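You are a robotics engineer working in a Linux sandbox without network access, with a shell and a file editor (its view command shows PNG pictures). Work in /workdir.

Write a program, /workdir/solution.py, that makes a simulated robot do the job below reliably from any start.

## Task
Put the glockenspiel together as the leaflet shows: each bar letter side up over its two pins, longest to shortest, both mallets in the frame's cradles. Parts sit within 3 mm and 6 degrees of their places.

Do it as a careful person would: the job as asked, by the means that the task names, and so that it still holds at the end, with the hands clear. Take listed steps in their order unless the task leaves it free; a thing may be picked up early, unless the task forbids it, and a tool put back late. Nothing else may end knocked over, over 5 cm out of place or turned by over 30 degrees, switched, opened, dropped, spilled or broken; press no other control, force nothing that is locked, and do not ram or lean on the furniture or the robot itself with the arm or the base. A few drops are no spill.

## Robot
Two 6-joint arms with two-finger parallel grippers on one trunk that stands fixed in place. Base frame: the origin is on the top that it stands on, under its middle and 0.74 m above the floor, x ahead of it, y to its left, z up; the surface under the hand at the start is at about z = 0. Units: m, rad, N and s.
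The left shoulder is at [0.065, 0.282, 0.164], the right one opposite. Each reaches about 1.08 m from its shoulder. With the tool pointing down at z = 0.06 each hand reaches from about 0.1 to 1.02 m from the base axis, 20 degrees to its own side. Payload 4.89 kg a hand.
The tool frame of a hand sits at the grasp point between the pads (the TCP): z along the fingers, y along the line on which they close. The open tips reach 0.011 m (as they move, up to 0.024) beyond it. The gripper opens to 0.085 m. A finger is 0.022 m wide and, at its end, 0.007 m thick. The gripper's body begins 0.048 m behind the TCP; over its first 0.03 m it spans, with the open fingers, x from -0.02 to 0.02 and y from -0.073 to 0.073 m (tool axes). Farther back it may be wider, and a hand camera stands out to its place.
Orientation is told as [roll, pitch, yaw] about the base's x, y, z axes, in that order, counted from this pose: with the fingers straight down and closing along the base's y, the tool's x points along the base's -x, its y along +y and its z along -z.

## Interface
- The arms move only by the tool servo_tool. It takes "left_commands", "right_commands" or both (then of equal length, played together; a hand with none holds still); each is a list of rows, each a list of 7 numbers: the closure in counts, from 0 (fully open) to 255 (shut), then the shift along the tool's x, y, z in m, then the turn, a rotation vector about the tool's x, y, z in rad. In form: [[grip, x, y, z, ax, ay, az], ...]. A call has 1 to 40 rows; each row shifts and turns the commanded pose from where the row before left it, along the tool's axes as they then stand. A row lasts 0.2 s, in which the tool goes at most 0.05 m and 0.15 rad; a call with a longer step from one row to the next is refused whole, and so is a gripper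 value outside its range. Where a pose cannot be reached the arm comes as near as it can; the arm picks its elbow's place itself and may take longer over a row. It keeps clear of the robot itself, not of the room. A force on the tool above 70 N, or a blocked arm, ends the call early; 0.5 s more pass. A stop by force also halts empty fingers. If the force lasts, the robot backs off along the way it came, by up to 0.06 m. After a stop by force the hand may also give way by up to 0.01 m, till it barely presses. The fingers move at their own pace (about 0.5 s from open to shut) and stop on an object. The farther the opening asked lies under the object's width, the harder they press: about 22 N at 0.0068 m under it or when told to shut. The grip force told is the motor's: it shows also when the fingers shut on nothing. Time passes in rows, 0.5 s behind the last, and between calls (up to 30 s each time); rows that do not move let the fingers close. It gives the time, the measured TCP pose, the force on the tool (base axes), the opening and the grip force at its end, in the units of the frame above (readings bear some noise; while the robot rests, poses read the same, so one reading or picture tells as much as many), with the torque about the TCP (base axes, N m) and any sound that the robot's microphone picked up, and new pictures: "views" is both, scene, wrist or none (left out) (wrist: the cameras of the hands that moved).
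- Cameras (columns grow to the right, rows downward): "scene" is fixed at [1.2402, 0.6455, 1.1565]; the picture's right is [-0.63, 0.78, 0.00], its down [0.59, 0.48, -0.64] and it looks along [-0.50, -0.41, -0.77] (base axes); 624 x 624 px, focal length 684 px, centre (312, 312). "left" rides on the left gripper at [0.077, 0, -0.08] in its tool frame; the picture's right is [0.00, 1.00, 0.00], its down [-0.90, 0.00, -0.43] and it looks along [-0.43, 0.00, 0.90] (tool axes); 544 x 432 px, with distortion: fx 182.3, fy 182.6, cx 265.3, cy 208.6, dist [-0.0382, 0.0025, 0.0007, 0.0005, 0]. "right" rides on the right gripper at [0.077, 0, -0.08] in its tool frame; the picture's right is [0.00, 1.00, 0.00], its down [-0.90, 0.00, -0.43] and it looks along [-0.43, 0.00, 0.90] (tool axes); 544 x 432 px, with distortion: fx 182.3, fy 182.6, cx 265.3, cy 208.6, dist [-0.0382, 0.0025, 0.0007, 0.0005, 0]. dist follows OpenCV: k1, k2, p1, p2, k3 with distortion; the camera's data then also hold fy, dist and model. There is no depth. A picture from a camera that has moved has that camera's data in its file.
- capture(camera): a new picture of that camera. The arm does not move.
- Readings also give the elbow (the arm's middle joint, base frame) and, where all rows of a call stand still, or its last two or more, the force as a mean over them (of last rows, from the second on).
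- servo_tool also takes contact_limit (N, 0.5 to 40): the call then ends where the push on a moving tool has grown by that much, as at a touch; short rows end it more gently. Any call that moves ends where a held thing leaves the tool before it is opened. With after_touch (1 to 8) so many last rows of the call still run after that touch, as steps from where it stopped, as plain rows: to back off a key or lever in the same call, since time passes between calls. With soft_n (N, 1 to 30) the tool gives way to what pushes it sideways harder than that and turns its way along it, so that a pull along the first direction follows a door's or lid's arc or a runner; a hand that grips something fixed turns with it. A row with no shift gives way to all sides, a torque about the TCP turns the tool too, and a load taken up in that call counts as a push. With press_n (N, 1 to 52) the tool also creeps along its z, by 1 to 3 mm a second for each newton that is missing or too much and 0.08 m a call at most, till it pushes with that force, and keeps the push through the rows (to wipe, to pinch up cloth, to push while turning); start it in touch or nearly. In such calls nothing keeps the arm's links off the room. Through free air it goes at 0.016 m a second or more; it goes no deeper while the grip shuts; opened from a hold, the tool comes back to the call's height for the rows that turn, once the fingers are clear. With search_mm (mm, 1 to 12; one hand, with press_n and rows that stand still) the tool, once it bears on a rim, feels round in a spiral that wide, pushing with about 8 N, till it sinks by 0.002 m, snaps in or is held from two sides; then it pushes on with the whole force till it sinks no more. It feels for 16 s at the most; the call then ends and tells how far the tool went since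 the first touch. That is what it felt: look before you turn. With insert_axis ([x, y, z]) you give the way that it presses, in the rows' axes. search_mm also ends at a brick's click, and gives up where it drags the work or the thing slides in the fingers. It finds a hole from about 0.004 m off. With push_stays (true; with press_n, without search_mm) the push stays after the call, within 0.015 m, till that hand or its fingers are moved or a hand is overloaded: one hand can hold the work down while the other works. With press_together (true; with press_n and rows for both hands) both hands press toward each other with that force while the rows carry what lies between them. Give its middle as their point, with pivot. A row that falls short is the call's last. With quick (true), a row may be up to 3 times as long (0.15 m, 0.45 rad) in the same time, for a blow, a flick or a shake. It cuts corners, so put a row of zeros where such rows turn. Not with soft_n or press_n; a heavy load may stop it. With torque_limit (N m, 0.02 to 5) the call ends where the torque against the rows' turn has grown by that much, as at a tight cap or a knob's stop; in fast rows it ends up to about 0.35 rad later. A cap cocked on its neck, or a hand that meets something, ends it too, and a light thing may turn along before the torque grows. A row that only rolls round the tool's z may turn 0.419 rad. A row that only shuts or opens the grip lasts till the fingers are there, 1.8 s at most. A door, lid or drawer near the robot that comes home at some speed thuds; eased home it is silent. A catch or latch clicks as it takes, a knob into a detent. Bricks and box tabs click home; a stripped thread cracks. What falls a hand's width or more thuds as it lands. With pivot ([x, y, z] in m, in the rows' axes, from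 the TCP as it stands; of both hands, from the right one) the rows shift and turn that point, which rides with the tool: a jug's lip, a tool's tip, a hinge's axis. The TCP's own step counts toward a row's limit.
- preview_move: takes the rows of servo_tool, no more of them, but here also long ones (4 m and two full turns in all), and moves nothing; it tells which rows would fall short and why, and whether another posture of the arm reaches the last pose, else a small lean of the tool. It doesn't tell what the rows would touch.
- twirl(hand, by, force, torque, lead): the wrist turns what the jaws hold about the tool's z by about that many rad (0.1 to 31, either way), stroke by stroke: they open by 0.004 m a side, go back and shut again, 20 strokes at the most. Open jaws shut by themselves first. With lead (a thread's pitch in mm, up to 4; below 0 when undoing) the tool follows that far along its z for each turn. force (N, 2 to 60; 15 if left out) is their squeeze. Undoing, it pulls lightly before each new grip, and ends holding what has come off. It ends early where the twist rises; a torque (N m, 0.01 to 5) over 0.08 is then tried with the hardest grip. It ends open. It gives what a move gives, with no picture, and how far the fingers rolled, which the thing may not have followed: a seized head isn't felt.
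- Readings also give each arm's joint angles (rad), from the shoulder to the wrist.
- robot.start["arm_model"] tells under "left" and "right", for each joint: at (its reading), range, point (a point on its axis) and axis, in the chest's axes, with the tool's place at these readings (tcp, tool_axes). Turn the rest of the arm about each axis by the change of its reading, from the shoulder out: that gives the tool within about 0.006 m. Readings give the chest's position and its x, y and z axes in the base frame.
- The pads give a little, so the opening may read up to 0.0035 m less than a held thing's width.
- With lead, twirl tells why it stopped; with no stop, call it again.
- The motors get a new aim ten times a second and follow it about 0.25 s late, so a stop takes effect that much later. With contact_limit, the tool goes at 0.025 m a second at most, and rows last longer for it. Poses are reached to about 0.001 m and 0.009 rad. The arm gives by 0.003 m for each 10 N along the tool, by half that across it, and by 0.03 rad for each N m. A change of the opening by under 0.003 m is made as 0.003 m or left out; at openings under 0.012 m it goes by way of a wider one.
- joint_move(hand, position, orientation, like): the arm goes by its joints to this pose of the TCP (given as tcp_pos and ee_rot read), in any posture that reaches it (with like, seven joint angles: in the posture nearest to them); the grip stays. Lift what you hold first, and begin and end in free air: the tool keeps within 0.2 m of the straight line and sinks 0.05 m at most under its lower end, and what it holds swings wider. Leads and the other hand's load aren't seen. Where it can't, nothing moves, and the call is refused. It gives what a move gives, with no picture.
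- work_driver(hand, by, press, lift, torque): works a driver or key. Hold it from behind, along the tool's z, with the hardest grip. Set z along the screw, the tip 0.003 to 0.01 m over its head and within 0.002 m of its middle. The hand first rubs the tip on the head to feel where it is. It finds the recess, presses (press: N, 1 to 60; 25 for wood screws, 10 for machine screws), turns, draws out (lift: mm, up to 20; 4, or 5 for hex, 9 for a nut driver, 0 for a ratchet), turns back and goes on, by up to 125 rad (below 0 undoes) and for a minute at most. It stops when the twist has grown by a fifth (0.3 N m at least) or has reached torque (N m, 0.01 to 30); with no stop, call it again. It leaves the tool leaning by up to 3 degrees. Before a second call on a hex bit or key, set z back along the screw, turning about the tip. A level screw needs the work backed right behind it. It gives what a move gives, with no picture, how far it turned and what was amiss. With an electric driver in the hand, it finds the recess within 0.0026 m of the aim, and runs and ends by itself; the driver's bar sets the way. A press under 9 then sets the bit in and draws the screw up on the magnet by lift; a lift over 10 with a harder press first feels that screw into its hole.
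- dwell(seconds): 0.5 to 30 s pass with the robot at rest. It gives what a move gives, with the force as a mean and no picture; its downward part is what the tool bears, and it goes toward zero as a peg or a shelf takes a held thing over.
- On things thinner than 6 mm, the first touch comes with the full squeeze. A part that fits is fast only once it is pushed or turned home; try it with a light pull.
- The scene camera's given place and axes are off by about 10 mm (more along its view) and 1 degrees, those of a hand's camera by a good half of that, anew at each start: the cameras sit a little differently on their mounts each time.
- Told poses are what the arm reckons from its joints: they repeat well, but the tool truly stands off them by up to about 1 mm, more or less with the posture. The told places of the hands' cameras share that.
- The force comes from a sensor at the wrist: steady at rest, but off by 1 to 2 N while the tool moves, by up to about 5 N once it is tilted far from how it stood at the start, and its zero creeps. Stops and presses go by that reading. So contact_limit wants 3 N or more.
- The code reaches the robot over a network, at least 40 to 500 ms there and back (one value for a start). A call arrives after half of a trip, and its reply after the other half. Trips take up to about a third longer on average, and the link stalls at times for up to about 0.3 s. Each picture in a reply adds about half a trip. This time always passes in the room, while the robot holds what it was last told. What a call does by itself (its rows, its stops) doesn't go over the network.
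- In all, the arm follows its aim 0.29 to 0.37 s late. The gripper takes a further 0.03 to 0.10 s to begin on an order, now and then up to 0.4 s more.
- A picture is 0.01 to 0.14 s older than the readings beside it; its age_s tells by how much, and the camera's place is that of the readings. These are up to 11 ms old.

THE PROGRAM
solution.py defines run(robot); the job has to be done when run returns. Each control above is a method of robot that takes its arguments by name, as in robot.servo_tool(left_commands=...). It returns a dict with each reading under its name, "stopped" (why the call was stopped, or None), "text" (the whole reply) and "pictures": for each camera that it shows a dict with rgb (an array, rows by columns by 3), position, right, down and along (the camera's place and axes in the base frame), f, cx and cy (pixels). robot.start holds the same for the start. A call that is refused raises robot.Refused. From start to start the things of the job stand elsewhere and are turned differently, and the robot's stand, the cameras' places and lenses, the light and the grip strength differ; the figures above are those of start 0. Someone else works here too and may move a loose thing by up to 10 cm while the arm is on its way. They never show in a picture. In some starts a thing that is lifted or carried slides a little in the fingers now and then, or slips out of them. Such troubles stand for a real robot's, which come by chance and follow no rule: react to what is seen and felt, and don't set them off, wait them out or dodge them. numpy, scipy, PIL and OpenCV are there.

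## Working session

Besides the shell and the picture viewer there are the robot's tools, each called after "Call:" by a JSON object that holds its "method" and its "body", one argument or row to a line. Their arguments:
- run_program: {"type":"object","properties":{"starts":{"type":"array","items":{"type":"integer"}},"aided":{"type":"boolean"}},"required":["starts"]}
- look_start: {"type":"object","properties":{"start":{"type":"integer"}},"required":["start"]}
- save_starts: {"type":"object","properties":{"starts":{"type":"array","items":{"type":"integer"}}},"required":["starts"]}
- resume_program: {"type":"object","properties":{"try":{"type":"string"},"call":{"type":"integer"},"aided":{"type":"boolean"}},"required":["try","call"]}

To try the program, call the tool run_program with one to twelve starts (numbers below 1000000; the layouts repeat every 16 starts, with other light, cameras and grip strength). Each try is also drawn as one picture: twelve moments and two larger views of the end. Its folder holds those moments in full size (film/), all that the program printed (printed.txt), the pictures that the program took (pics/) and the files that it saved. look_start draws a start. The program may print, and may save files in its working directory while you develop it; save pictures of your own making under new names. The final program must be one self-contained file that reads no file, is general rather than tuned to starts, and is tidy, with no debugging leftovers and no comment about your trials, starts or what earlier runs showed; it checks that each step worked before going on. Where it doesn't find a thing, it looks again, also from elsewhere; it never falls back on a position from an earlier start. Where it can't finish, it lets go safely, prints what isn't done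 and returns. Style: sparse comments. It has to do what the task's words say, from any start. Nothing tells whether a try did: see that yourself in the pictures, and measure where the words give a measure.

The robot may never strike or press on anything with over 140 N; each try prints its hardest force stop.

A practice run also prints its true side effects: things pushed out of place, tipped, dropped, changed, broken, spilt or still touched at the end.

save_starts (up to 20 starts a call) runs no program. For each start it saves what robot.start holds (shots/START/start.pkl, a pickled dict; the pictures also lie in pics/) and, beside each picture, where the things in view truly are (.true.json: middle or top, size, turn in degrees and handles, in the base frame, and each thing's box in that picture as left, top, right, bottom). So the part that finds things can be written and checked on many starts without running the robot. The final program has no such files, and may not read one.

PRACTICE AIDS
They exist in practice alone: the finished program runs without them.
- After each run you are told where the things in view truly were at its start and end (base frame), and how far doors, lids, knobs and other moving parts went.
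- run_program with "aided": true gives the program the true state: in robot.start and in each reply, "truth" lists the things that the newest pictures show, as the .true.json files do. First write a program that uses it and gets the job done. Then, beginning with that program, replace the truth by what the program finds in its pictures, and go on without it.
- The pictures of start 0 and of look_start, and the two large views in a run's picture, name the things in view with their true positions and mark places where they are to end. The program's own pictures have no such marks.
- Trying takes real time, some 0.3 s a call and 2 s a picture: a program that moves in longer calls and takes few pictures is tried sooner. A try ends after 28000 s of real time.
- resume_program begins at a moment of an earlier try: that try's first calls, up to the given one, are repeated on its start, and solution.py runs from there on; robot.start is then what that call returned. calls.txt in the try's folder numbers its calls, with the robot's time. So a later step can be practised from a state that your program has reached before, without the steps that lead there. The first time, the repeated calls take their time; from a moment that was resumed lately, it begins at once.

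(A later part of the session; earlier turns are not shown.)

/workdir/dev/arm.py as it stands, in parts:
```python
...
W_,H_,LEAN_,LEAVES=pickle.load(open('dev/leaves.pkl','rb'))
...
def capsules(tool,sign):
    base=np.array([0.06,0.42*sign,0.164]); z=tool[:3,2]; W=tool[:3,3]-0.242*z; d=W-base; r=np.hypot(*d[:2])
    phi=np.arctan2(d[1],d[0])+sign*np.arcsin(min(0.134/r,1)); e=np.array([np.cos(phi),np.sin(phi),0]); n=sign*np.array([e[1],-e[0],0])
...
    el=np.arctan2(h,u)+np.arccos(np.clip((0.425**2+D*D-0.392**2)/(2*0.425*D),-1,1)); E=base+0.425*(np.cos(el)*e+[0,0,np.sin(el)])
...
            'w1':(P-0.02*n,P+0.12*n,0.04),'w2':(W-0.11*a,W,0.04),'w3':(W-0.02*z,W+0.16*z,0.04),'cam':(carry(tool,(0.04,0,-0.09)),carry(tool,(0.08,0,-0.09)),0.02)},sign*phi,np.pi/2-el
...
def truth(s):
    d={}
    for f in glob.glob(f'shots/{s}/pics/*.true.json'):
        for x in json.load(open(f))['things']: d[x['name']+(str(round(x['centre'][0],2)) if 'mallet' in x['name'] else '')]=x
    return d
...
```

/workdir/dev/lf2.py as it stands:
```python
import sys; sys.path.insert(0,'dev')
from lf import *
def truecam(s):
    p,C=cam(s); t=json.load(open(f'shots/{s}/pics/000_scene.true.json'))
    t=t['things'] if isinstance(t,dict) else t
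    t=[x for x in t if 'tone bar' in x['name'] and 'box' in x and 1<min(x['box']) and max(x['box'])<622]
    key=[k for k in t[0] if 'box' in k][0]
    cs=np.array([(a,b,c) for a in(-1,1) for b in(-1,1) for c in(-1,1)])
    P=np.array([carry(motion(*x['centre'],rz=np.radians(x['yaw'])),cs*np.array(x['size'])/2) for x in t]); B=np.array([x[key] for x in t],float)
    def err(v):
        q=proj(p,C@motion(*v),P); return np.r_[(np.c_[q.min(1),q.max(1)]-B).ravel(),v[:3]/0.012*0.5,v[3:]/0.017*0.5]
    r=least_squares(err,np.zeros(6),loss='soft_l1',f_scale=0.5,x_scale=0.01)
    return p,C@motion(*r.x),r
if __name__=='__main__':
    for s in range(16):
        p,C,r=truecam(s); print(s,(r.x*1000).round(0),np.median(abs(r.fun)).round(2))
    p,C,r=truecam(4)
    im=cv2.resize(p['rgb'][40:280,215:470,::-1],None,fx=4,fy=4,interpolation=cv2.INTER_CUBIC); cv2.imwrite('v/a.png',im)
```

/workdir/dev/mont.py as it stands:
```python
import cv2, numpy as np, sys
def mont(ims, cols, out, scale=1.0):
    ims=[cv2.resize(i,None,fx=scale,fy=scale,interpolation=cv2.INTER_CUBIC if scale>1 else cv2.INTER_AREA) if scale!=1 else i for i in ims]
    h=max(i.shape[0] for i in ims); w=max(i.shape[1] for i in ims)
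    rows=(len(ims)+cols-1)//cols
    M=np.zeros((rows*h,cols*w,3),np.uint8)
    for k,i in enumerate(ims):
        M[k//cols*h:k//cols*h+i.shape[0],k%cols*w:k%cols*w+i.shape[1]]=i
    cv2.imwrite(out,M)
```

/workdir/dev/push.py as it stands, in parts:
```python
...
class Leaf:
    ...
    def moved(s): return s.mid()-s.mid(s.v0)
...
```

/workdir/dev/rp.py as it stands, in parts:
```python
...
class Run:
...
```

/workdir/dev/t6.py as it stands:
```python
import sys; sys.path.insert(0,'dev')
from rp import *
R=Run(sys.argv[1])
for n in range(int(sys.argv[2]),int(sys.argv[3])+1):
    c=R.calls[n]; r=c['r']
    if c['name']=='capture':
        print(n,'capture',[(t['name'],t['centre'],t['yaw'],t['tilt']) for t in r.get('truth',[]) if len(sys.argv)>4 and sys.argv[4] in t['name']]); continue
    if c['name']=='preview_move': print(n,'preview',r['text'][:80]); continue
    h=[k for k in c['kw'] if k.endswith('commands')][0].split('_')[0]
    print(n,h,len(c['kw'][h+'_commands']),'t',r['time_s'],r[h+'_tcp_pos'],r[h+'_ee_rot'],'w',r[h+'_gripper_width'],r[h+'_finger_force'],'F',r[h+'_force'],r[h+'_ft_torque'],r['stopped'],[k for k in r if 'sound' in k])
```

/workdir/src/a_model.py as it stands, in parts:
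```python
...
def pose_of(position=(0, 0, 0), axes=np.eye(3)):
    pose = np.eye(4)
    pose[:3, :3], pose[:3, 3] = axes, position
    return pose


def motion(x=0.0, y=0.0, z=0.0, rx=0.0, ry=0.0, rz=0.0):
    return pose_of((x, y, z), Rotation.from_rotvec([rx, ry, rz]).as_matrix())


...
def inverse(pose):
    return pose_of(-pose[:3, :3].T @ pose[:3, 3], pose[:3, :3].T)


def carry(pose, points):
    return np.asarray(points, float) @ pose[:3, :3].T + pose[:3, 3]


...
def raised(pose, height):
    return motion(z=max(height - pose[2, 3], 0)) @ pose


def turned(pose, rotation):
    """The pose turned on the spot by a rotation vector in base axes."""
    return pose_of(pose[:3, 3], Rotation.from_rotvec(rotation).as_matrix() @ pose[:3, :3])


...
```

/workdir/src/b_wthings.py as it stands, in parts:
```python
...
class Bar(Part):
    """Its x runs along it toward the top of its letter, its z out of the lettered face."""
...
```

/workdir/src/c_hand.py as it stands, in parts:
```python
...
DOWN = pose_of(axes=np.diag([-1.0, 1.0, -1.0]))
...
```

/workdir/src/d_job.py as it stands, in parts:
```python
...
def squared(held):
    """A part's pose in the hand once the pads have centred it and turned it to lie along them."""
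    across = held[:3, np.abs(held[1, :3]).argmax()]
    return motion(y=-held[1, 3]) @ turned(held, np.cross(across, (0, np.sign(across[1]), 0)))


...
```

View /workdir/runs/012_start12/film/05_314s.png

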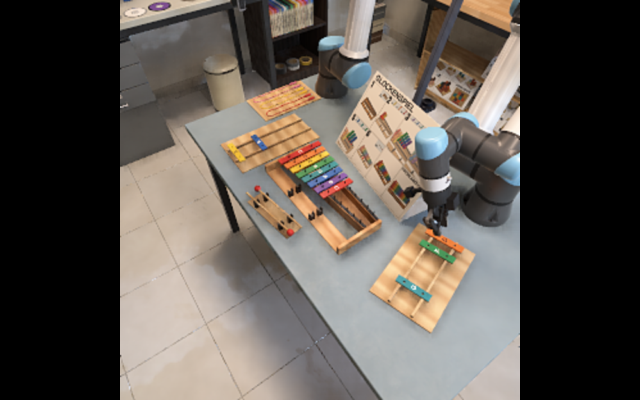

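```bash
cd /workdir; cat dev/push.py | head -80; python - <<'E'
import pickle
s=pickle.load(open('shots/12/start.pkl','rb'))
import pprint; pprint.pprint(s['arm_model']['left'],width=200)
E
```

```text
import sys; sys.path.insert(0,'dev')
from arm import *
class Leaf:
    def __init__(s,v): s.v=np.array(v,float); s.v0=s.v.copy(); s.worst=[]
    def pose(s,v=None): x,y,yaw=s.v if v is None else v; return motion(x,y,0,rz=yaw)@motion(ry=-LEAN_)
    def mid(s,v=None): return carry(s.pose(v),(0,0,H_/2))[:2]
    def moved(s): return s.mid()-s.mid(s.v0)
    def touch(s,tool,sign):
        caps=capsules(tool,sign)[0]; A=np.array([np.linspace(a,b,25) for a,b,r in caps.values()]).reshape(-1,3); r=np.repeat([c[2] for c in caps.values()],25)
        for _ in range(30):
            L=s.pose(); q=carry(inverse(L),A); c=np.c_[0*q[:,0],np.clip(q[:,1],-W_/2,W_/2),np.clip(q[:,2],0,H_)]
            d=np.linalg.norm(q-c,axis=1)-r; k=d.argmin()
            if d[k]>-0.0003: return d[k]
            n=unit((L[:3,:3]@(c[k]-q[k]))[:2]); arm=carry(L,c[k])[:2]-s.mid(); m=arm[0]*n[1]-arm[1]*n[0]; c2=PAR[3]**2
            t=min(-d[k],0.002)/(1+m*m/c2); mid=s.mid()+n*t; s.v[2]+=m/c2*t; s.v[:2]+=mid-s.mid()
        return d[k]
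    def go(s,a,b,sign):
        w=motion_between(a,b); n=int(max(np.linalg.norm(w[:3])/0.015,np.linalg.norm(w[3:])/0.3))+1
        for k in range(1,n+1): s.touch(a@motion(*w*k/n),sign)
def replay(key,verbose=False):
    R=Run(key); s=int(R.dir.split('start')[1])%16; L=Leaf(LEAVES[s]); st=pickle.load(open(f'shots/{s}/start.pkl','rb'))
    pos={h:pointing_down(*st[h+'_tcp_pos'],st[h+'_ee_rot'][2]) for h in('left','right')}; big=[]
    for n,c in R.calls.items():
        if c['name']!='servo_tool': continue
        for h,sg in(('left',1),('right',-1)):
            if h+'_commands' in c['kw']:
                m0=L.moved()
                if not c['r']['stopped']:
                    for row in c['kw'][h+'_commands']:
                        b=pos[h]@motion(*row[1:]); 
                        if any(row[1:]): L.go(pos[h],b,sg)
                        pos[h]=b
                r=c['r']; pos[h]=pose_of(r[h+'_tcp_pos'],Rotation.from_euler('xyz',r[h+'_ee_rot']).as_matrix())@DOWN
                d=np.linalg.norm(L.moved()-m0)
                if d>0.002: big.append(f"{n}{h[0]}{np.round(r[h+'_tcp_pos'],2).tolist()}:{d*1000:.0f}")
    if not verbose: return np.r_[L.moved()*1000,np.degrees(L.v[2]-L.v0[2])]
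    print(R.dir,(L.moved()*1000).round(),np.degrees(L.v[2]-L.v0[2]).round(1),' '.join(big))
if __name__=='__main__':
    for k in sys.argv[1:]: replay(k,True)
{'at': [0.01745, -0.39811, 0.0, 2.0663, 1.67063, 1.56975, 0.01763],
 'axis': [[0.0, 0.0, -1.0], [0.0175, 0.9998, 0.0], [0.0, 0.0, 0.0], [0.0175, 0.9998, 0.0], [-0.0175, -0.9998, 0.0], [0.9998, -0.0175, 0.0023], [-0.0023, 0.0012, 1.0]],
 'point': [[0.06, 0.42, 0.0], [0.0576, 0.282, 0.0], [0.0576, 0.282, 0.0], [-0.1048, 0.4159, 0.3918], [0.2852, 0.4091, 0.3537], [0.283, 0.2821, 0.3537], [0.3832, 0.2802, 0.2539]],
 'range': [[-2.96706, 2.96706], [-1.65806, 1.95477], [0.0, 0.0], [0.03491, 2.86234], [-1.15192, 4.76475], [-2.96706, 2.96706], [-3.05433, 3.05433]],
 'slides': [False, False, False, False, False, False, False],
 'tcp': [0.3836, 0.2801, 0.1119],
 'tool_axes': [[-1.0, -0.0001, -0.0023], [-0.0001, 1.0, -0.0012], [0.0023, -0.0012, -1.0]]}
```

```bash
cd /workdir; cat dev/arm.py; cat > dev/x_look.py <<'E'
def run(robot):
    robot.capture(camera='scene')
    r = robot.servo_tool(right_commands=[[0,0,0,0,0,0,0]], views='none')
    print(r['left_joint angles'], r['left_force'])
    reply = robot.joint_move(hand='right', position=[0.50, 0.05, 0.45], orientation=[1.3, 0.0, 0.6])
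    print(reply['text'][:200])
    robot.capture(camera='right')
E
python build.py dev/x_look.py; cat build.py
```

```text
import sys; sys.path.insert(0,'dev')
from rp import *
W_,H_,LEAN_,LEAVES=pickle.load(open('dev/leaves.pkl','rb'))
PAR=[0.158,0.06,0.05,0.15]
def leafpose(s): x,y,yaw=LEAVES[s%16]; return motion(x,y,0,rz=yaw)@motion(ry=-LEAN_)
def capsules(tool,sign):
    base=np.array([0.06,0.42*sign,0.164]); z=tool[:3,2]; W=tool[:3,3]-0.242*z; d=W-base; r=np.hypot(*d[:2])
    phi=np.arctan2(d[1],d[0])+sign*np.arcsin(min(0.134/r,1)); e=np.array([np.cos(phi),np.sin(phi),0]); n=sign*np.array([e[1],-e[0],0])
    a=unit(np.cross(n,z))*sign; P=W-0.1*a-0.127*n; u,h=(P-base)@e,(P-base)[2]; D=np.hypot(u,h)
    el=np.arctan2(h,u)+np.arccos(np.clip((0.425**2+D*D-0.392**2)/(2*0.425*D),-1,1)); E=base+0.425*(np.cos(el)*e+[0,0,np.sin(el)])
    return {'shoulder':(base+0.038*n,base+PAR[0]*n,PAR[1]),'upper':(base+0.138*n,E+0.138*n,PAR[2]),'fore':(E+0.007*n,P,0.04),
            'w1':(P-0.02*n,P+0.12*n,0.04),'w2':(W-0.11*a,W,0.04),'w3':(W-0.02*z,W+0.16*z,0.04),'cam':(carry(tool,(0.04,0,-0.09)),carry(tool,(0.08,0,-0.09)),0.02)},sign*phi,np.pi/2-el
def clearance(tool,sign,L):
    caps,phi,lift=capsules(tool,sign); out={}
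    for k,(a,b,r) in caps.items():
        q=carry(inverse(L),np.linspace(a,b,40)); c=np.c_[0*q[:,0],np.clip(q[:,1],-W_/2,W_/2),np.clip(q[:,2],0,H_)]
        out[k]=np.linalg.norm(q-c,axis=1).min()-r
    k=min(out,key=out.get); return out[k],k
def truth(s):
    d={}
    for f in glob.glob(f'shots/{s}/pics/*.true.json'):
        for x in json.load(open(f))['things']: d[x['name']+(str(round(x['centre'][0],2)) if 'mallet' in x['name'] else '')]=x
    return d
if __name__=='__main__':
    R=Run('9:9')
    for n in (5,30,60):
        r=R.calls[n]['r']
        if 'left_tcp_pos' in r:
            for side,sg in (('left',1),('right',-1)): print(np.round(capsules(pointing_down(*r[side+'_tcp_pos']),sg)[1:],3),r[side+'_joint angles'][:2])
    for s in range(16):
        t=truth(s); L=leafpose(s); f=t['glockenspiel frame']; F=motion(*f['centre'][:2],0,rz=np.radians(f['yaw']-90))@motion(-0.037); line=[]
        for k in range(13):
            b=Bar(k); x,y,_=t[b.name.replace(' bar',' tone bar')]['centre']; sg=1 if y>0.1 else -1
            c=[clearance(pointing_down(x,y,0.036),sg,L),clearance(pointing_down(*carry(F,(0,0.03*(k-6),0.068))),sg,L)]
            line+=[f"{'LR'[sg<0]}{k}{'gp'[i]}{d*1000:.0f}{n[0]}" for i,(d,n) in enumerate(c) if d<0.0]
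        st=pickle.load(open(f'shots/{s}/start.pkl','rb'))
        print(s,[round(clearance(pointing_down(*st[h+'_tcp_pos']),sg,L)[0]*1000) for h,sg in(('left',1),('right',-1))],' '.join(line))
1140 lines
import sys, glob
src = ''.join(open(f).read() for f in sorted(glob.glob('src/*.py')))
if 'final' in sys.argv:
    src = ''.join(l for l in src.splitlines(True) if not l.rstrip().endswith('# dev'))
else:
    for extra in sys.argv[1:]:
        src += open(extra).read()
    src += open('dev/rec.py').read()
compile(src, 'solution.py', 'exec')
open('solution.py', 'w').write(src)
print(len(src.splitlines()), 'lines')
```

Call:
{"method": "resume_program", "body": {
  "try": "012_start12",
  "call": 150
}}

```text
start 12: the program ran to its end; ended at 312 s after 4 calls; force stops 0; side effects: glock leaflet is still touched; picture: runs/013_start12/film.png
truly, at the start (base frame, m): glockenspiel frame middle [0.464, 0.073, 0.031], turned 91.0 degrees; long red tone bar middle [0.417, -0.269, 0.023], turned 180.0 degrees; long orange tone bar middle [0.369, 0.463, 0.023], turned -163.0 degrees; long yellow tone bar middle [0.561, -0.269, 0.023], turned 180.0 degrees; long green tone bar middle [0.506, 0.505, 0.023], turned -163.0 degrees; long teal tone bar middle [0.321, -0.269, 0.023], turned 180.0 degrees; long blue tone bar middle [0.465, -0.269, 0.023], turned 180.0 degrees; long purple tone bar middle [0.414, 0.477, 0.023], turned -163.0 degrees; short red tone bar middle [0.369, -0.269, 0.023], turned 180.0 degrees; short orange tone bar middle [0.277, 0.435, 0.023], turned -163.0 degrees; short yellow tone bar middle [0.609, -0.269, 0.023], turned 180.0 degrees; short green tone bar middle [0.323, 0.449, 0.023], turned -163.0 degrees; short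 teal tone bar middle [0.46, 0.491, 0.023], turned -163.0 degrees; short blue tone bar middle [0.513, -0.269, 0.023], turned 180.0 degrees; red-headed mallet middle [0.653, 0.049, 0.031], turned 99.0 degrees; red-headed mallet middle [0.617, 0.044, 0.031], turned -81.0 degrees
truly, at the end (base frame, m): glockenspiel frame middle [0.464, 0.073, 0.031], turned 91.0 degrees; long red tone bar middle [0.43, -0.109, 0.048], turned 91.0 degrees; long orange tone bar middle [0.43, -0.077, 0.048], turned 91.0 degrees; long yellow tone bar middle [0.429, -0.048, 0.048], turned 91.0 degrees; long green tone bar middle [0.429, -0.016, 0.048], turned 91.0 degrees; long teal tone bar middle [0.428, 0.012, 0.048], turned 91.0 degrees; long blue tone bar middle [0.428, 0.041, 0.048], turned 91.0 degrees; long purple tone bar middle [0.428, 0.073, 0.048], turned 91.0 degrees; short red tone bar middle [0.427, 0.103, 0.048], turned 91.0 degrees; short orange tone bar middle [0.277, 0.435, 0.023], turned -163.0 degrees; short yellow tone bar middle [0.609, -0.269, 0.023], turned 180.0 degrees; short green tone bar middle [0.323, 0.449, 0.023], turned -163.0 degrees; short teal tone bar middle [0.46, 0.491, 0.023], turned -163.0 degrees; short blue tone bar middle [0.513, -0.269, 0.023], turned 180.0 degrees; red-headed mallet middle [0.653, 0.049, 0.031], turned 99.0 degrees; red-headed mallet middle [0.617, 0.044, 0.031], turned -81.0 degrees
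[-0.208, -0.428, 0.0, 2.688, 2.22, 1.939, 1.662] [1.3, -0.6, 1.1]
time_s: 312.2
left_tcp_pos: [0.2821, 0.4194, 0.072]
left_ee_rot: [0.007, -0.37, 1.862]
left_force: [1.3, -0.4, 1.1]
left_ft_torque: [-0.01, 0.15, 0.09]
left_gripper_width: 0.0355
left_finger_force: 0.
cpu 0.0
```

```bash
cd /workdir; ls runs/013_start12/pics; python - <<'E'
import sys; sys.path.insert(0,'dev')
import cv2,glob
from mont import mont
fs=[f for f in sorted(glob.glob('runs/013_start12/pics/*.png')) if '/000' not in f]
ims=[cv2.imread(f) for f in fs]
print(fs,[i.shape for i in ims])
a=cv2.resize(ims[-2][0:400,250:624],None,fx=2.2,fy=2.2,interpolation=cv2.INTER_CUBIC); b=cv2.resize(ims[-1],None,fx=880/432,fy=880/432)
import numpy as np
cv2.imwrite('v/a.png',np.hstack([a,b[:a.shape[0]]]))
E
python dev/lf4.py runs/012_start12 runs/012_start9 runs/012_start3
```

```text
181_scene.json
181_scene.png
184_right.json
184_right.png
['runs/013_start12/pics/181_scene.png', 'runs/013_start12/pics/184_right.png'] [(624, 624, 3), (432, 544, 3)]
runs/012_start12 score 0.65 0.78 moved mm [22.  2.] turn -4.0
runs/012_start9 score 0.63 0.89 moved mm [24.  7.] turn -7.1
runs/012_start3 score 0.79 0.94 moved mm [23. -4.] turn 5.8
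```

View /workdir/v/a.png

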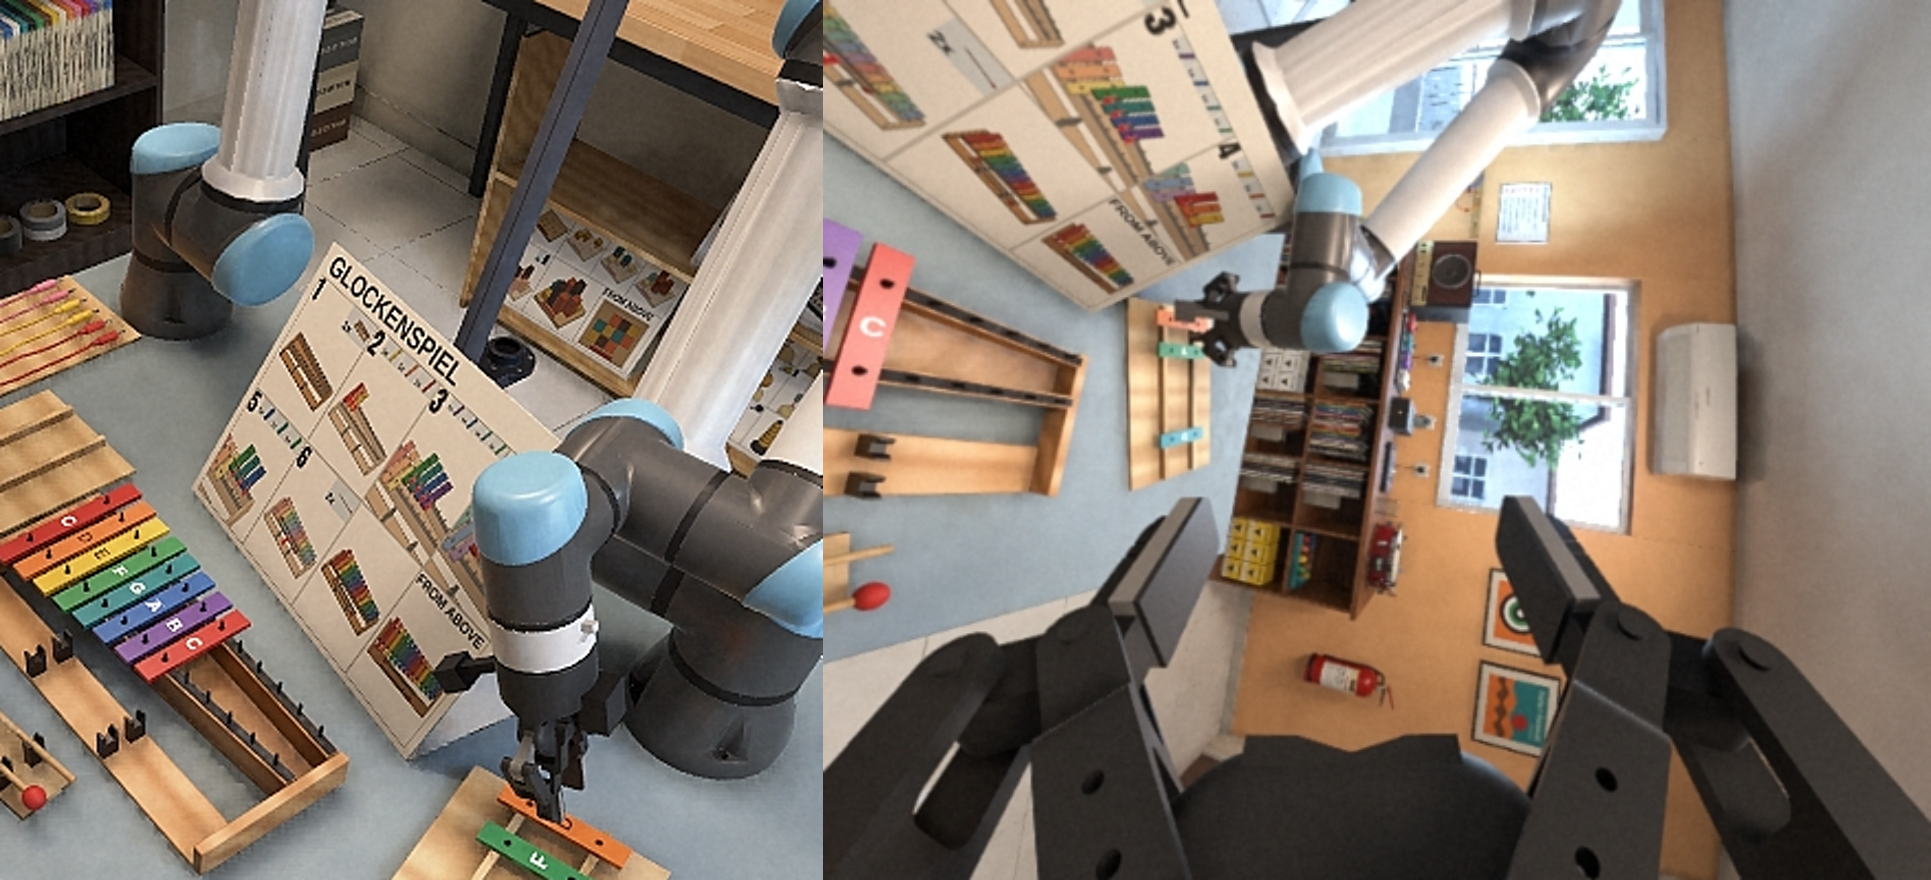

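```bash
cd /workdir; sed -i 's/^PAR=.*/PAR=[0.185,0.06,0.05,0.2]/' dev/arm.py; cat > /tmp/a.py <<'E'
import sys; sys.path.insert(0,'dev')
from arm import *
def clr(tool,sign,L):
    caps,phi,lift=capsules(tool,sign); out={}
    for k,(a,b,r) in caps.items():
        q=carry(inverse(L),np.linspace(a,b,40)); c=np.c_[0*q[:,0],np.clip(q[:,1],-W_/2,W_/2),np.clip(q[:,2],0,H_)]
        out[k]=round(1000*(np.linalg.norm(q-c,axis=1).min()-r))
    return out,phi
if __name__=='__main__':
  for key,s,ns,mv in (('12:12',12,(142,145,150,156),(0.022,0.002,-4)),('12:9',9,(149,157,189),(0.024,0.007,-7.1))):
    R=Run(key); x,y,yaw=LEAVES[s]; L=motion(x+mv[0],y+mv[1],0,rz=yaw+np.radians(mv[2]))@motion(ry=-LEAN_)
    for n in ns:
        r=R.calls[n]['r']; t=pose_of(r['left_tcp_pos'],Rotation.from_euler('xyz',r['left_ee_rot']).as_matrix())@DOWN
        print(key,n,clr(t,1,L))
  for s in range(16):
    t=truth(s); bars=sorted((v['centre'][0],v['centre'][1],v['yaw']) for k,v in t.items() if 'tone bar' in k)
    print(s,np.round(LEAVES[s],3),[b for b in bars if b[1]>0][:2],[b for b in bars if b[1]<0][:1])
E
python /tmp/a.py
```

```text
12:12 142 ({'shoulder': 33, 'upper': 55, 'fore': 93, 'w1': 27, 'w2': 24, 'w3': 60, 'cam': 41}, np.float64(0.252962795408207))
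12:12 145 ({'shoulder': 33, 'upper': 54, 'fore': 95, 'w1': 31, 'w2': 27, 'w3': 62, 'cam': 45}, np.float64(0.2495169747232212))
12:12 150 ({'shoulder': 39, 'upper': 57, 'fore': 86, 'w1': 20, 'w2': 17, 'w3': 52, 'cam': 36}, np.float64(0.20710228663122854))
12:12 156 ({'shoulder': 28, 'upper': 48, 'fore': 93, 'w1': 22, 'w2': 17, 'w3': 64, 'cam': 37}, np.float64(0.2844137720827999))
12:9 149 ({'shoulder': 7, 'upper': 28, 'fore': 107, 'w1': 50, 'w2': 44, 'w3': 84, 'cam': 45}, np.float64(0.3039853024216058))
12:9 157 ({'shoulder': 7, 'upper': 18, 'fore': 91, 'w1': 25, 'w2': 17, 'w3': 74, 'cam': 27}, np.float64(0.3016774746603468))
12:9 189 ({'shoulder': 9, 'upper': 12, 'fore': 92, 'w1': 25, 'w2': 16, 'w3': 90, 'cam': 54}, np.float64(0.28587633411491586))
0 [ 0.271  0.071 -0.114] [(0.345, 0.474, 176.0), (0.393, 0.47, 176.0)] [(0.356, -0.272, -175.0)]
1 [0.273 0.082 0.02 ] [(0.38, 0.414, 165.0), (0.426, 0.402, 165.0)] [(0.359, -0.322, -178.0)]
2 [ 0.288 -0.018 -0.095] [(0.314, 0.387, 180.0), (0.362, 0.387, 180.0)] [(0.36, -0.32, -179.0)]
3 [ 0.269 -0.082  0.023] [(0.301, 0.36, -176.0), (0.349, 0.363, -176.0)] [(0.361, -0.364, -174.0)]
4 [ 0.271  0.046 -0.09 ] [(0.338, 0.55, 162.0), (0.384, 0.535, 162.0)] [(0.344, -0.208, 180.0)]
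5 [ 0.253 -0.043 -0.031] [(0.37, 0.413, 178.0), (0.418, 0.411, 178.0)] [(0.323, -0.309, -178.0)]
6 [ 0.264  0.049 -0.024] [(0.316, 0.503, 162.0), (0.361, 0.488, 162.0)] [(0.314, -0.266, -178.0)]
7 [ 0.261  0.051 -0.046] [(0.341, 0.469, -166.0), (0.388, 0.48, -166.0)] [(0.33, -0.207, 179.0)]
8 [ 0.266 -0.033 -0.029] [(0.283, 0.407, 173.0), (0.331, 0.401, 173.0)] [(0.363, -0.279, 175.0)]
9 [ 0.247  0.079 -0.026] [(0.262, 0.449, -174.0), (0.31, 0.454, -174.0)] [(0.301, -0.267, 179.0)]
10 [ 0.273  0.002 -0.059] [(0.378, 0.406, 162.0), (0.424, 0.392, 162.0)] [(0.319, -0.364, 180.0)]
11 [ 0.289  0.086 -0.095] [(0.392, 0.397, -174.0), (0.44, 0.401, -174.0)] [(0.269, -0.32, 179.0)]
12 [ 0.273  0.089 -0.072] [(0.277, 0.435, -163.0), (0.323, 0.449, -163.0)] [(0.321, -0.269, 180.0)]
13 [ 0.302 -0.038  0.013] [(0.326, 0.3, 179.0), (0.374, 0.299, 179.0)] [(0.336, -0.399, -180.0)]
14 [0.288 0.027 0.03 ] [(0.372, 0.351, 180.0), (0.42, 0.35, 180.0)] [(0.32, -0.37, -180.0)]
15 [ 0.273 -0.055  0.071] [(0.383, 0.436, 165.0), (0.429, 0.424, 165.0)] [(0.356, -0.298, 174.0)]
```

```bash
cd /workdir; cat > dev/x_look.py <<'E'
def run(robot):
    def go(p, o):
        try:
            robot.joint_move(hand='right', position=p, orientation=o)
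            robot.capture(camera='right')
        except robot.Refused as e:
            print(e)
    go([0.22, 0.10, 0.42], [0.0, -0.5, 1.57])
    go([0.13, 0.08, 0.40], [0.0, -0.5, 1.57])
    go([0.30, 0.15, 0.36], [0.0, -0.5, 2.0])
E
python build.py dev/x_look.py
```

```text
1143 lines
```

Call:
{"method": "resume_program", "body": {
  "try": "012_start12",
  "call": 145
}}

```text
start 12: the program ran to its end; ended at 311 s after 6 calls; force stops 0; side effects: none; picture: runs/014_start12/film.png
truly, at the start (base frame, m): glockenspiel frame middle [0.464, 0.073, 0.031], turned 91.0 degrees; long red tone bar middle [0.417, -0.269, 0.023], turned 180.0 degrees; long orange tone bar middle [0.369, 0.463, 0.023], turned -163.0 degrees; long yellow tone bar middle [0.561, -0.269, 0.023], turned 180.0 degrees; long green tone bar middle [0.506, 0.505, 0.023], turned -163.0 degrees; long teal tone bar middle [0.321, -0.269, 0.023], turned 180.0 degrees; long blue tone bar middle [0.465, -0.269, 0.023], turned 180.0 degrees; long purple tone bar middle [0.414, 0.477, 0.023], turned -163.0 degrees; short red tone bar middle [0.369, -0.269, 0.023], turned 180.0 degrees; short orange tone bar middle [0.277, 0.435, 0.023], turned -163.0 degrees; short yellow tone bar middle [0.609, -0.269, 0.023], turned 180.0 degrees; short green tone bar middle [0.323, 0.449, 0.023], turned -163.0 degrees; short teal tone bar middle [0.46, 0.491, 0.023], turned -163.0 degrees; short blue tone bar middle [0.513, -0.269, 0.023], turned 180.0 degrees; red-headed mallet middle [0.653, 0.049, 0.031], turned 99.0 degrees; red-headed mallet middle [0.617, 0.044, 0.031], turned -81.0 degrees
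truly, at the end (base frame, m): glockenspiel frame middle [0.464, 0.073, 0.031], turned 91.0 degrees; long red tone bar middle [0.43, -0.109, 0.048], turned 91.0 degrees; long orange tone bar middle [0.43, -0.077, 0.048], turned 91.0 degrees; long yellow tone bar middle [0.429, -0.048, 0.048], turned 91.0 degrees; long green tone bar middle [0.429, -0.016, 0.048], turned 91.0 degrees; long teal tone bar middle [0.428, 0.012, 0.048], turned 91.0 degrees; long blue tone bar middle [0.428, 0.041, 0.048], turned 91.0 degrees; long purple tone bar middle [0.428, 0.073, 0.048], turned 91.0 degrees; short red tone bar middle [0.427, 0.103, 0.048], turned 91.0 degrees; short orange tone bar middle [0.277, 0.435, 0.023], turned -163.0 degrees; short yellow tone bar middle [0.609, -0.269, 0.023], turned 180.0 degrees; short green tone bar middle [0.323, 0.449, 0.023], turned -163.0 degrees; short teal tone bar middle [0.46, 0.491, 0.023], turned -163.0 degrees; short blue tone bar middle [0.513, -0.269, 0.023], turned 180.0 degrees; red-headed mallet middle [0.653, 0.049, 0.031], turned 99.0 degrees; red-headed mallet middle [0.617, 0.044, 0.031], turned -81.0 degrees
cpu 0.1
```

```bash
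cd /workdir; python - <<'E'
import sys; sys.path.insert(0,'dev')
import cv2,glob
from mont import mont
fs=[f for f in sorted(glob.glob('runs/014_start12/pics/*.png')) if '/000' not in f]
mont([cv2.resize(cv2.imread(f),None,fx=1.7,fy=1.7,interpolation=cv2.INTER_CUBIC)[:520] for f in fs],2,'v/a.png',1)
E
```

```text
(no output)
```

View /workdir/v/a.png

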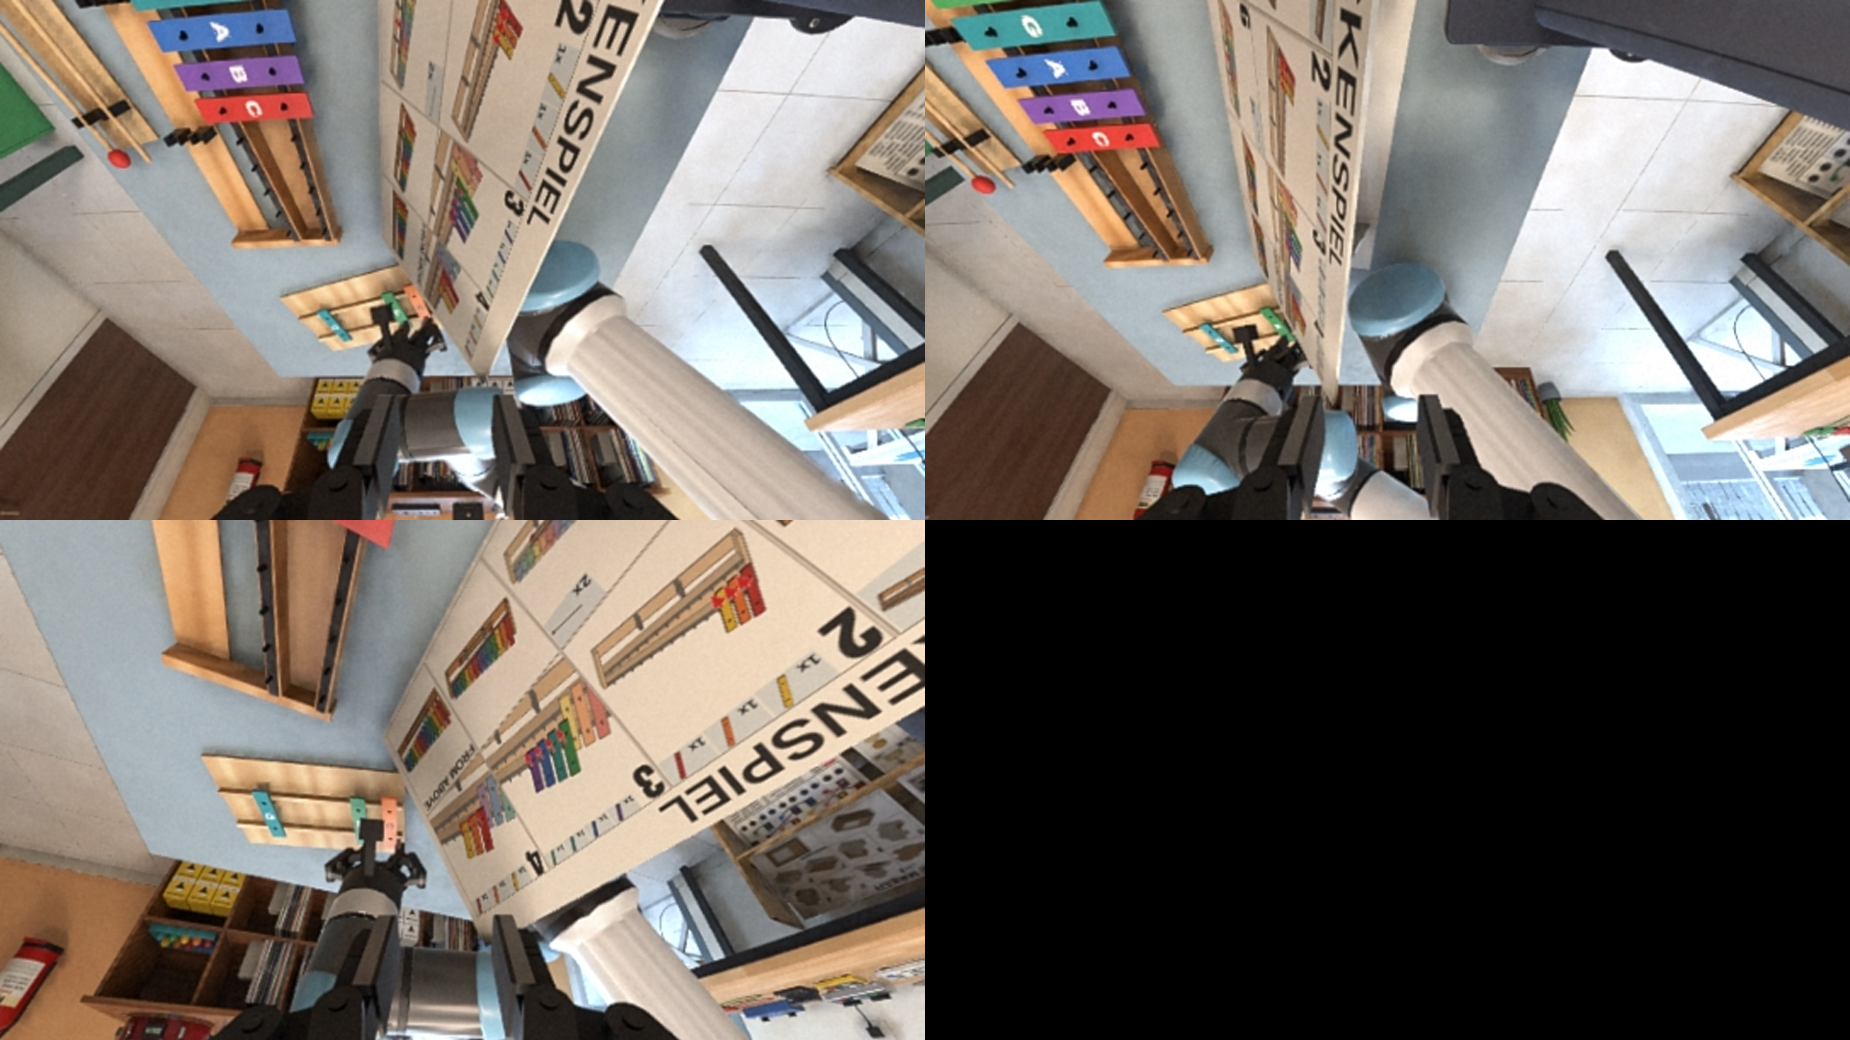

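```bash
cd /workdir; sed -e 's/np.float64//g' runs/012_start9/notes.txt | awk -F'[][]' '$2>=143 && $2<=236' | cut -c1-200; python dev/t6.py 12:9 156 163 "short red" | cut -c1-200; ls dev
```

```text
[147]   grasp left 0.38 0.16 0.014 0.036 0.0
[150]   glance 0.92 [ 0.1  0.4  0.8  1.1 -1.1 -8.1]
[150]     letter [0.9  0.71 0.   0.  ]
[150]   home? [ 164.3 -297.   -24.7    0.     0.  1753.8]
[155]   grasp left 0.38 0.16 0.014 0.036 0.0
[161]   held 0.88 [-0.7 -0.4 -0.3  0.5  6.4  5.5]
[161]   refit [ 0.  -0.3  0.2  0.2 -0.4 -1.4] [{'felt': (95, 141), 'pin': (120, 129), 'cradle': (1, 1)}]
[165]   grasp left -0.0 0.0 0.014 0.036 0.0
[167]   glance 1.0 [ 0.8 -0.1  1.3 -0.3 -5.1 -8.9]
[167]     letter [0.91 0.73 0.   0.  ]
[167]   home? [ 0.8 -0.1  1.3  0.   0.  -8.9]
[167] short yellow bar
[167]   grasp right -0.0 0.0 0.014 0.036 0.0
[170]   glance 1.0 [-0.1 -1.5  1.1  0.3 -1.8  8.2]
[170]     letter [0.94 0.7  0.   0.  ]
[170]   home? [-221.4  423.3  -24.1    0.     0.  1641. ]
[170]   grasp right -0.0 0.0 0.014 0.036 0.0
[176]   held 0.88 [ 0.1 -0.4 -0.1  0.   4.9 -1.7]
[176]   refit [-0.2  0.4  0.1  0.  -0.  -0.5] [{'felt': (63, 89), 'pin': (62, 82), 'cradle': (10, 14)}]
[180]   grasp right 0.0 0.0 0.014 0.036 0.0
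[182]   glance 0.99 [ 0.8  0.8  2.6  0.4 -6.1  0.5]
[182]     letter [0.94 0.67 0.   0.  ]
[182]   home? [0.8 0.8 2.6 0.  0.  0.5]
[182] short green bar
[183]   grasp left 0.38 0.0 0.014 0.036 0.0
[184]    SHORT [-1.8  2.3 -2.   2.   4.  -2. ] [ 0.48 -0.32  0.5 ]
[186]   glance 0.99 [-0.4  0.2  0.4  2.   4.8 -3.4]
[186]     letter [0.65 0.24 0.   0.  ]
[186]   home? [ 117.8 -245.7  -25.2    0.     0.  1754.1]
[187]   grasp left 0.38 0.0 0.014 0.036 0.0
[193]   held 0.93 [-1.1 -0.  -0.1 -0.2  1.4  0.1]
[193]   refit [ 0.3 -0.8  0.   0.1  0.4 -0.5] [{'felt': (48, 79), 'pin': (86, 98), 'cradle': (18, 25)}]
[197]   grasp left -0.0 0.0 0.014 0.036 0.0
[199]   glance 0.99 [  1.4   0.1   1.9  -0.1 -10.5   3.4]
[199]     letter [0.77 0.15 0.   0.  ]
[199]   home? [1.4 0.1 1.9 0.  0.  3.4]
[199] short teal bar
[199]   grasp left 0.35 0.0 0.014 0.036 0.0
[201]   glance 1.0 [ 0.3 -0.3 -0.3  1.1 -5.8  5.1]
[201]     letter [0.77 0.53 0.   0.  ]
[201]   home? [ -23.4 -242.1  -24.7    0.     0.  1752.6]
[201]   grasp left 0.35 0.0 0.014 0.036 0.0
[207]   held 0.99 [ 0.7 -0.1  0.4  0.1  3.8 -5.2]
[207]   refit [ 0.4 -0.3 -0.   0.2  0.3  0.3] [{'felt': (28, 51), 'pin': (73, 81), 'cradle': (19, 27)}]
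[211]   grasp left -0.0 0.0 0.014 0.036 0.0
[213]   glance 0.99 [-0.1 -0.6  1.6 -0.8 -8.  33.1]
[213]     letter [0.85 0.63 0.   0.  ]
[213]   home? [-0.1 -0.6  1.6  0.   0.  33.1]
[213]   grasp left -0.0 0.0 0.014 0.036 0.0
[215]    STOP stopped in row 6 (left hand): the force on the tool changed by as much as was asked; the commanded pose now lies on the row's line, as far along as the tool got
[215]   blocked 0.011314425853548804
[217]   grasp left -0.0 0.0 0.014 0.036 0.0
[219]   glance 0.99 [  0.2  -0.    0.2  -0.3 -15.8   2. ]
[219]     letter [0.84 0.63 0.   0.  ]
[219]   home? [ 0.1 -0.6  1.8  0.   0.  35.1]
[219]   grasp left -0.0 0.0 0.014 0.036 0.012
[221]    STOP stopped in row 6 (left hand): the force on the tool changed by as much as was asked; the commanded pose now lies on the row's line, as far along as the tool got
[221]   blocked 0.01121086564216825
[223]   grasp left -0.0 0.0 0.014 0.036 0.0
[225]   glance 0.99 [  0.5  -0.    0.4  -1.2 -14.1   2.2]
[225]     letter [0.83 0.6  0.   0.  ]
[225]   home? [ 0.6 -0.6  2.2  0.   0.  37.3]
[225]   grasp left -0.0 0.0 0.014 0.036 -0.012
[227]    STOP stopped in row 6 (left hand): the force on the tool changed by as much as was asked; the commanded pose now lies on the row's line, as far along as the tool got
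[227]   blocked 0.01071675030466157
[229]   grasp left -0.0 0.0 0.014 0.036 0.0
[231]   glance 1.0 [ -0.3   0.    0.    0.1 -13.8   0.6]
[231]     letter [0.84 0.65 0.   0.  ]
[231]   home? [ 0.3 -0.6  2.2  0.   0.  37.9]
[231]   grasp left -0.0 0.0 0.014 0.036 0.024
[233]    STOP stopped in row 5 (left hand): the force on the tool changed by as much as was asked; the commanded pose now lies on the row's line, as far along as the tool got
[233]   blocked 0.014500949349875461
[235]   grasp left -0.0 0.0 0.014 0.036 0.0
156 left 2 t 311.8 [0.2663, 0.4415, 0.063] [0.174, -0.366, 1.606] w 0.0356 0.2 F [-0.1, -0.1, -0.7] [0.02, 0.0, 0.02] None []
157 left 8 t 314.2 [0.266, 0.4415, 0.0382] [0.174, -0.366, 1.606] w 0.0356 0.0 F [-0.3, -0.3, -0.8] [0.07, -0.01, -0.01] None []
158 left 3 t 315.9 [0.266, 0.4415, 0.0383] [0.174, -0.366, 1.606] w 0.0224 41.5 F [-0.3, -0.4, -0.5] [0.07, -0.02, -0.01] None []
159 left 3 t 317.4 [0.2661, 0.4416, 0.0581] [0.174, -0.366, 1.606] w 0.0224 41.7 F [-0.4, 0.0, -2.1] [0.06, -0.02, -0.02] None []
160 left 28 t 323.9 [0.3923, 0.1412, 0.0895] [-0.004, -0.374, -0.079] w 0.0224 41.7 F [0.9, 0.0, -0.1] [0.03, 0.15, -0.03] None []
161 capture [('short red tone bar', [0.4, 0.11, 0.048], 85.0, 0)]
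162 left 2 t 325.5 [0.3927, 0.1396, 0.0896] [0.003, -0.368, -0.089] w 0.0224 41.6 F [0.3, 0.6, -0.5] [-0.06, 0.07, -0.04] None []
163 left 6 t 327.5 [0.3925, 0.1398, 0.0756] [0.003, -0.368, -0.089] w 0.0224 42.0 F [0.9, 0.4, -0.5] [-0.03, 0.14, -0.03] None []
arm.py
arm2.py
base.py
cal0.pkl
data.py
e1.py
e2.py
ev.py
geo.py
leaf.pkl
leaves.pkl
lf.py
lf2.py
lf3.py
lf4.py
lf5.py
m1.py
m2.py
m3.py
m4.py
m5.py
m6.py
m7.py
mont.py
push.py
push2.py
push3.py
rec.py
rp.py
src_old
sumr.py
t1.py
t2.py
t3.py
t4.py
t5.py
t6.py
t7.py
t8.py
x1.py
x2.py
x_look.py
```

```bash
cd /workdir; cat dev/push3.py
```

```text
import sys; sys.path.insert(0,'dev')
from push import *
PAR[:]=[0.185,0.06,0.05,0.2]
def sim(s,policy):
    t=truth(s); L=Leaf(LEAVES[s]); f=t['glockenspiel frame']; F=motion(*f['centre'][:2],0,rz=np.radians(f['yaw']-90))@motion(-0.037); low=1
    for k in range(13):
        b=Bar(k); T=t[b.name.replace(' bar',' tone bar')]; x,y,_=T['centre']; sg=1 if y>0.1 else -1
        lean,roll,off=policy(x,y*sg)
        G=motion(sg*off,z=-0.008,rx=np.pi)@motion(ry=-sg*np.radians(lean))@motion(rx=-np.radians(roll))@motion(z=-0.0244)
        tool=motion(x,y,0.023,rz=np.radians(T['yaw']+90))@G
        assert roll==0 or tool[0,2]<0.1
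        place=F@b.seat@motion(z=0.008)@G
        L.go(raised(place,0.11),raised(tool,0.11),sg); L.go(raised(tool,0.11),tool,sg); L.go(raised(place,0.11),place,sg)
    return np.linalg.norm(L.moved())*1000
def pan(x,y): return np.degrees(np.arctan2(y-0.42,x-0.06)+np.arcsin(0.134/np.hypot(y-0.42,x-0.06)))
for name,pol in (('none',lambda x,y:(0,0,0)),('l10',lambda x,y:(10,0,0)),('l20',lambda x,y:(20,0,0)),('l25',lambda x,y:(25,0,0)),('l30',lambda x,y:(30,0,0)),
                 ('off15',lambda x,y:(0,0,0.015)),('pan',lambda x,y:(np.clip((pan(x,y)-10)*1.2,0,25),0,0)),('pan+roll',lambda x,y:(np.clip((pan(x,y)-10)*1.2,0,25),7*(x<0.33),0))):
    print('%9s'%name,' '.join('%3.0f'%sim(s,pol) for s in range(16)))
```

```bash
cd /workdir; cat > dev/push4.py <<'E'
import sys; sys.path.insert(0,'dev')
from push import *
import push, arm
def clr(tool,sign,L):
    caps,phi,lift=capsules(tool,sign); out=1
    for k in ('w1','w2','w3','cam'):
        a,b,r=caps[k]
        q=carry(inverse(L),np.linspace(a,b,40)); c=np.c_[0*q[:,0],np.clip(q[:,1],-W_/2,W_/2),np.clip(q[:,2],0,H_)]
        out=min(out,np.linalg.norm(q-c,axis=1).min()-r)
    return out
def swing(W,sg):
    a,o=W[0]-0.06,W[1]*sg-0.42
    return np.arctan2(o,a)+np.arcsin(min(0.134/np.hypot(a,o),1))
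def plan(top,sg,X0,Y0,kt,tmax):
    best=None
    for lean,tilt in product(np.arange(0,0.41,0.04),np.arange(0,tmax+0.01,0.04)):
        tips=top@motion(0,0,0.011*np.sin(lean)-0.014,ry=lean*-sg*top[1,0])
        tool=turned(tips,(0,tilt,0))@motion(z=0.0244,rx=np.pi)
        W=carry(tool,(0,0,-0.242))
        inside=max(min(X0-W[0],Y0-W[1]*sg),0)
        c=max(swing(W,sg),0.2)+0.3*lean+kt*tilt+20*inside
        if best is None or c<best[0]: best=(c,tool,lean,tilt)
    return best[1:]
def sim(s,*par,verbose=False):
    t=truth(s); L=Leaf(LEAVES[s]); f=t['glockenspiel frame']; F=motion(*f['centre'][:2],0,rz=np.radians(f['yaw']-90))@motion(-0.037); tools=[]; nt=0
    for k in range(13):
        b=Bar(k); T=t[b.name.replace(' bar',' tone bar')]; x,y,_=T['centre']; sg=1 if y>0.1 else -1
        pose=motion(x,y,0.023,rz=np.radians(T['yaw']+90)); 
        if pose[1,0]>0: pose=pose@motion(rz=np.pi)
        tool,lean,tilt=plan(pose@motion(z=0.003),sg,*par); nt=max(nt,tilt)
        if verbose: print(k,x,y,round(lean,2),round(tilt,2),round(swing(carry(tool,(0,0,-0.242)),sg),2),round(clr(tool,sg,L.pose())*1000))
        place=F@b.seat@motion(z=0.008)@inverse(pose)@tool
        place=F@b.seat@motion(z=0.008)@inverse(squared(inverse(tool)@pose))
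        L.go(raised(place,0.11),raised(tool,0.11),sg); L.go(raised(tool,0.11),tool,sg); L.go(raised(place,0.11),place,sg); tools+=[(tool,sg),(place,sg)]
    return np.linalg.norm(L.moved())*1000,min(clr(t,sg,L.pose()) for t,sg in tools)*1000,nt
if __name__=='__main__':
  for par in [(0,0,1,0),(0.37,0.39,0.6,0.24),(0.37,0.39,0.3,0.24),(0.35,0.38,0.3,0.24),(0.35,0.38,0.3,0.32)]:
    r=np.array([sim(s,*par) for s in range(16)]); print(par)
    for row in r.T*[[1],[1],[100]]: print('   ',' '.join('%3.0f'%v for v in row))
E
time python dev/push4.py
```

```text
(0, 0, 1, 0)
     17  27   0  28  10  23  31  27   6  34   0  15  17   3   0  16
     10  40  67  38  -0  79  10  -3  77  -6  74  42  -5  58  81  40
      0   0   0   0   0   0   0   0   0   0   0   0   0   0   0   0
(0.37, 0.39, 0.6, 0.24)
     17  27   0  28  11  23  28  27   6  32   0  15  21   3   0  16
     10  51  68  49  -0  85  16  -3  96  -0  81  42   6  83  81  57
      8   4  24  24  12  20  24  16  20  24  20  24  20  20  20   8
(0.37, 0.39, 0.3, 0.24)
     17  27   0  28  12  23  22  27   6  31   0  15  21   3   0  16
     10  51  68  49  -0  85  43  -3  96  -0  81  42  11  83  81  57
     16   4  24  24  24  20  24  16  24  24  20  24  24  20  20   8
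(0.35, 0.38, 0.3, 0.24)
     17  27   0  28  12  23  22  27   6  32   0  15  21   3   0  16
     10  40  68  38  -0  79  43  -3  89   2  74  42  12  81  81  40
      8   0  16  20  24  12  24   8  24  24  12  24  20  12  12   0
(0.35, 0.38, 0.3, 0.32)
     17  27   0  28  11  23  21  27   6  32   0  15  21   3   0  16
     10  40  68  38  -0  79  45  -3  89   2  74  42  12  81  81  40
      8   0  16  20  32  12  32   8  32  32  12  32  20  12  12   0
real	0m14.403s
user	0m14.504s
sys	0m0.052s
```

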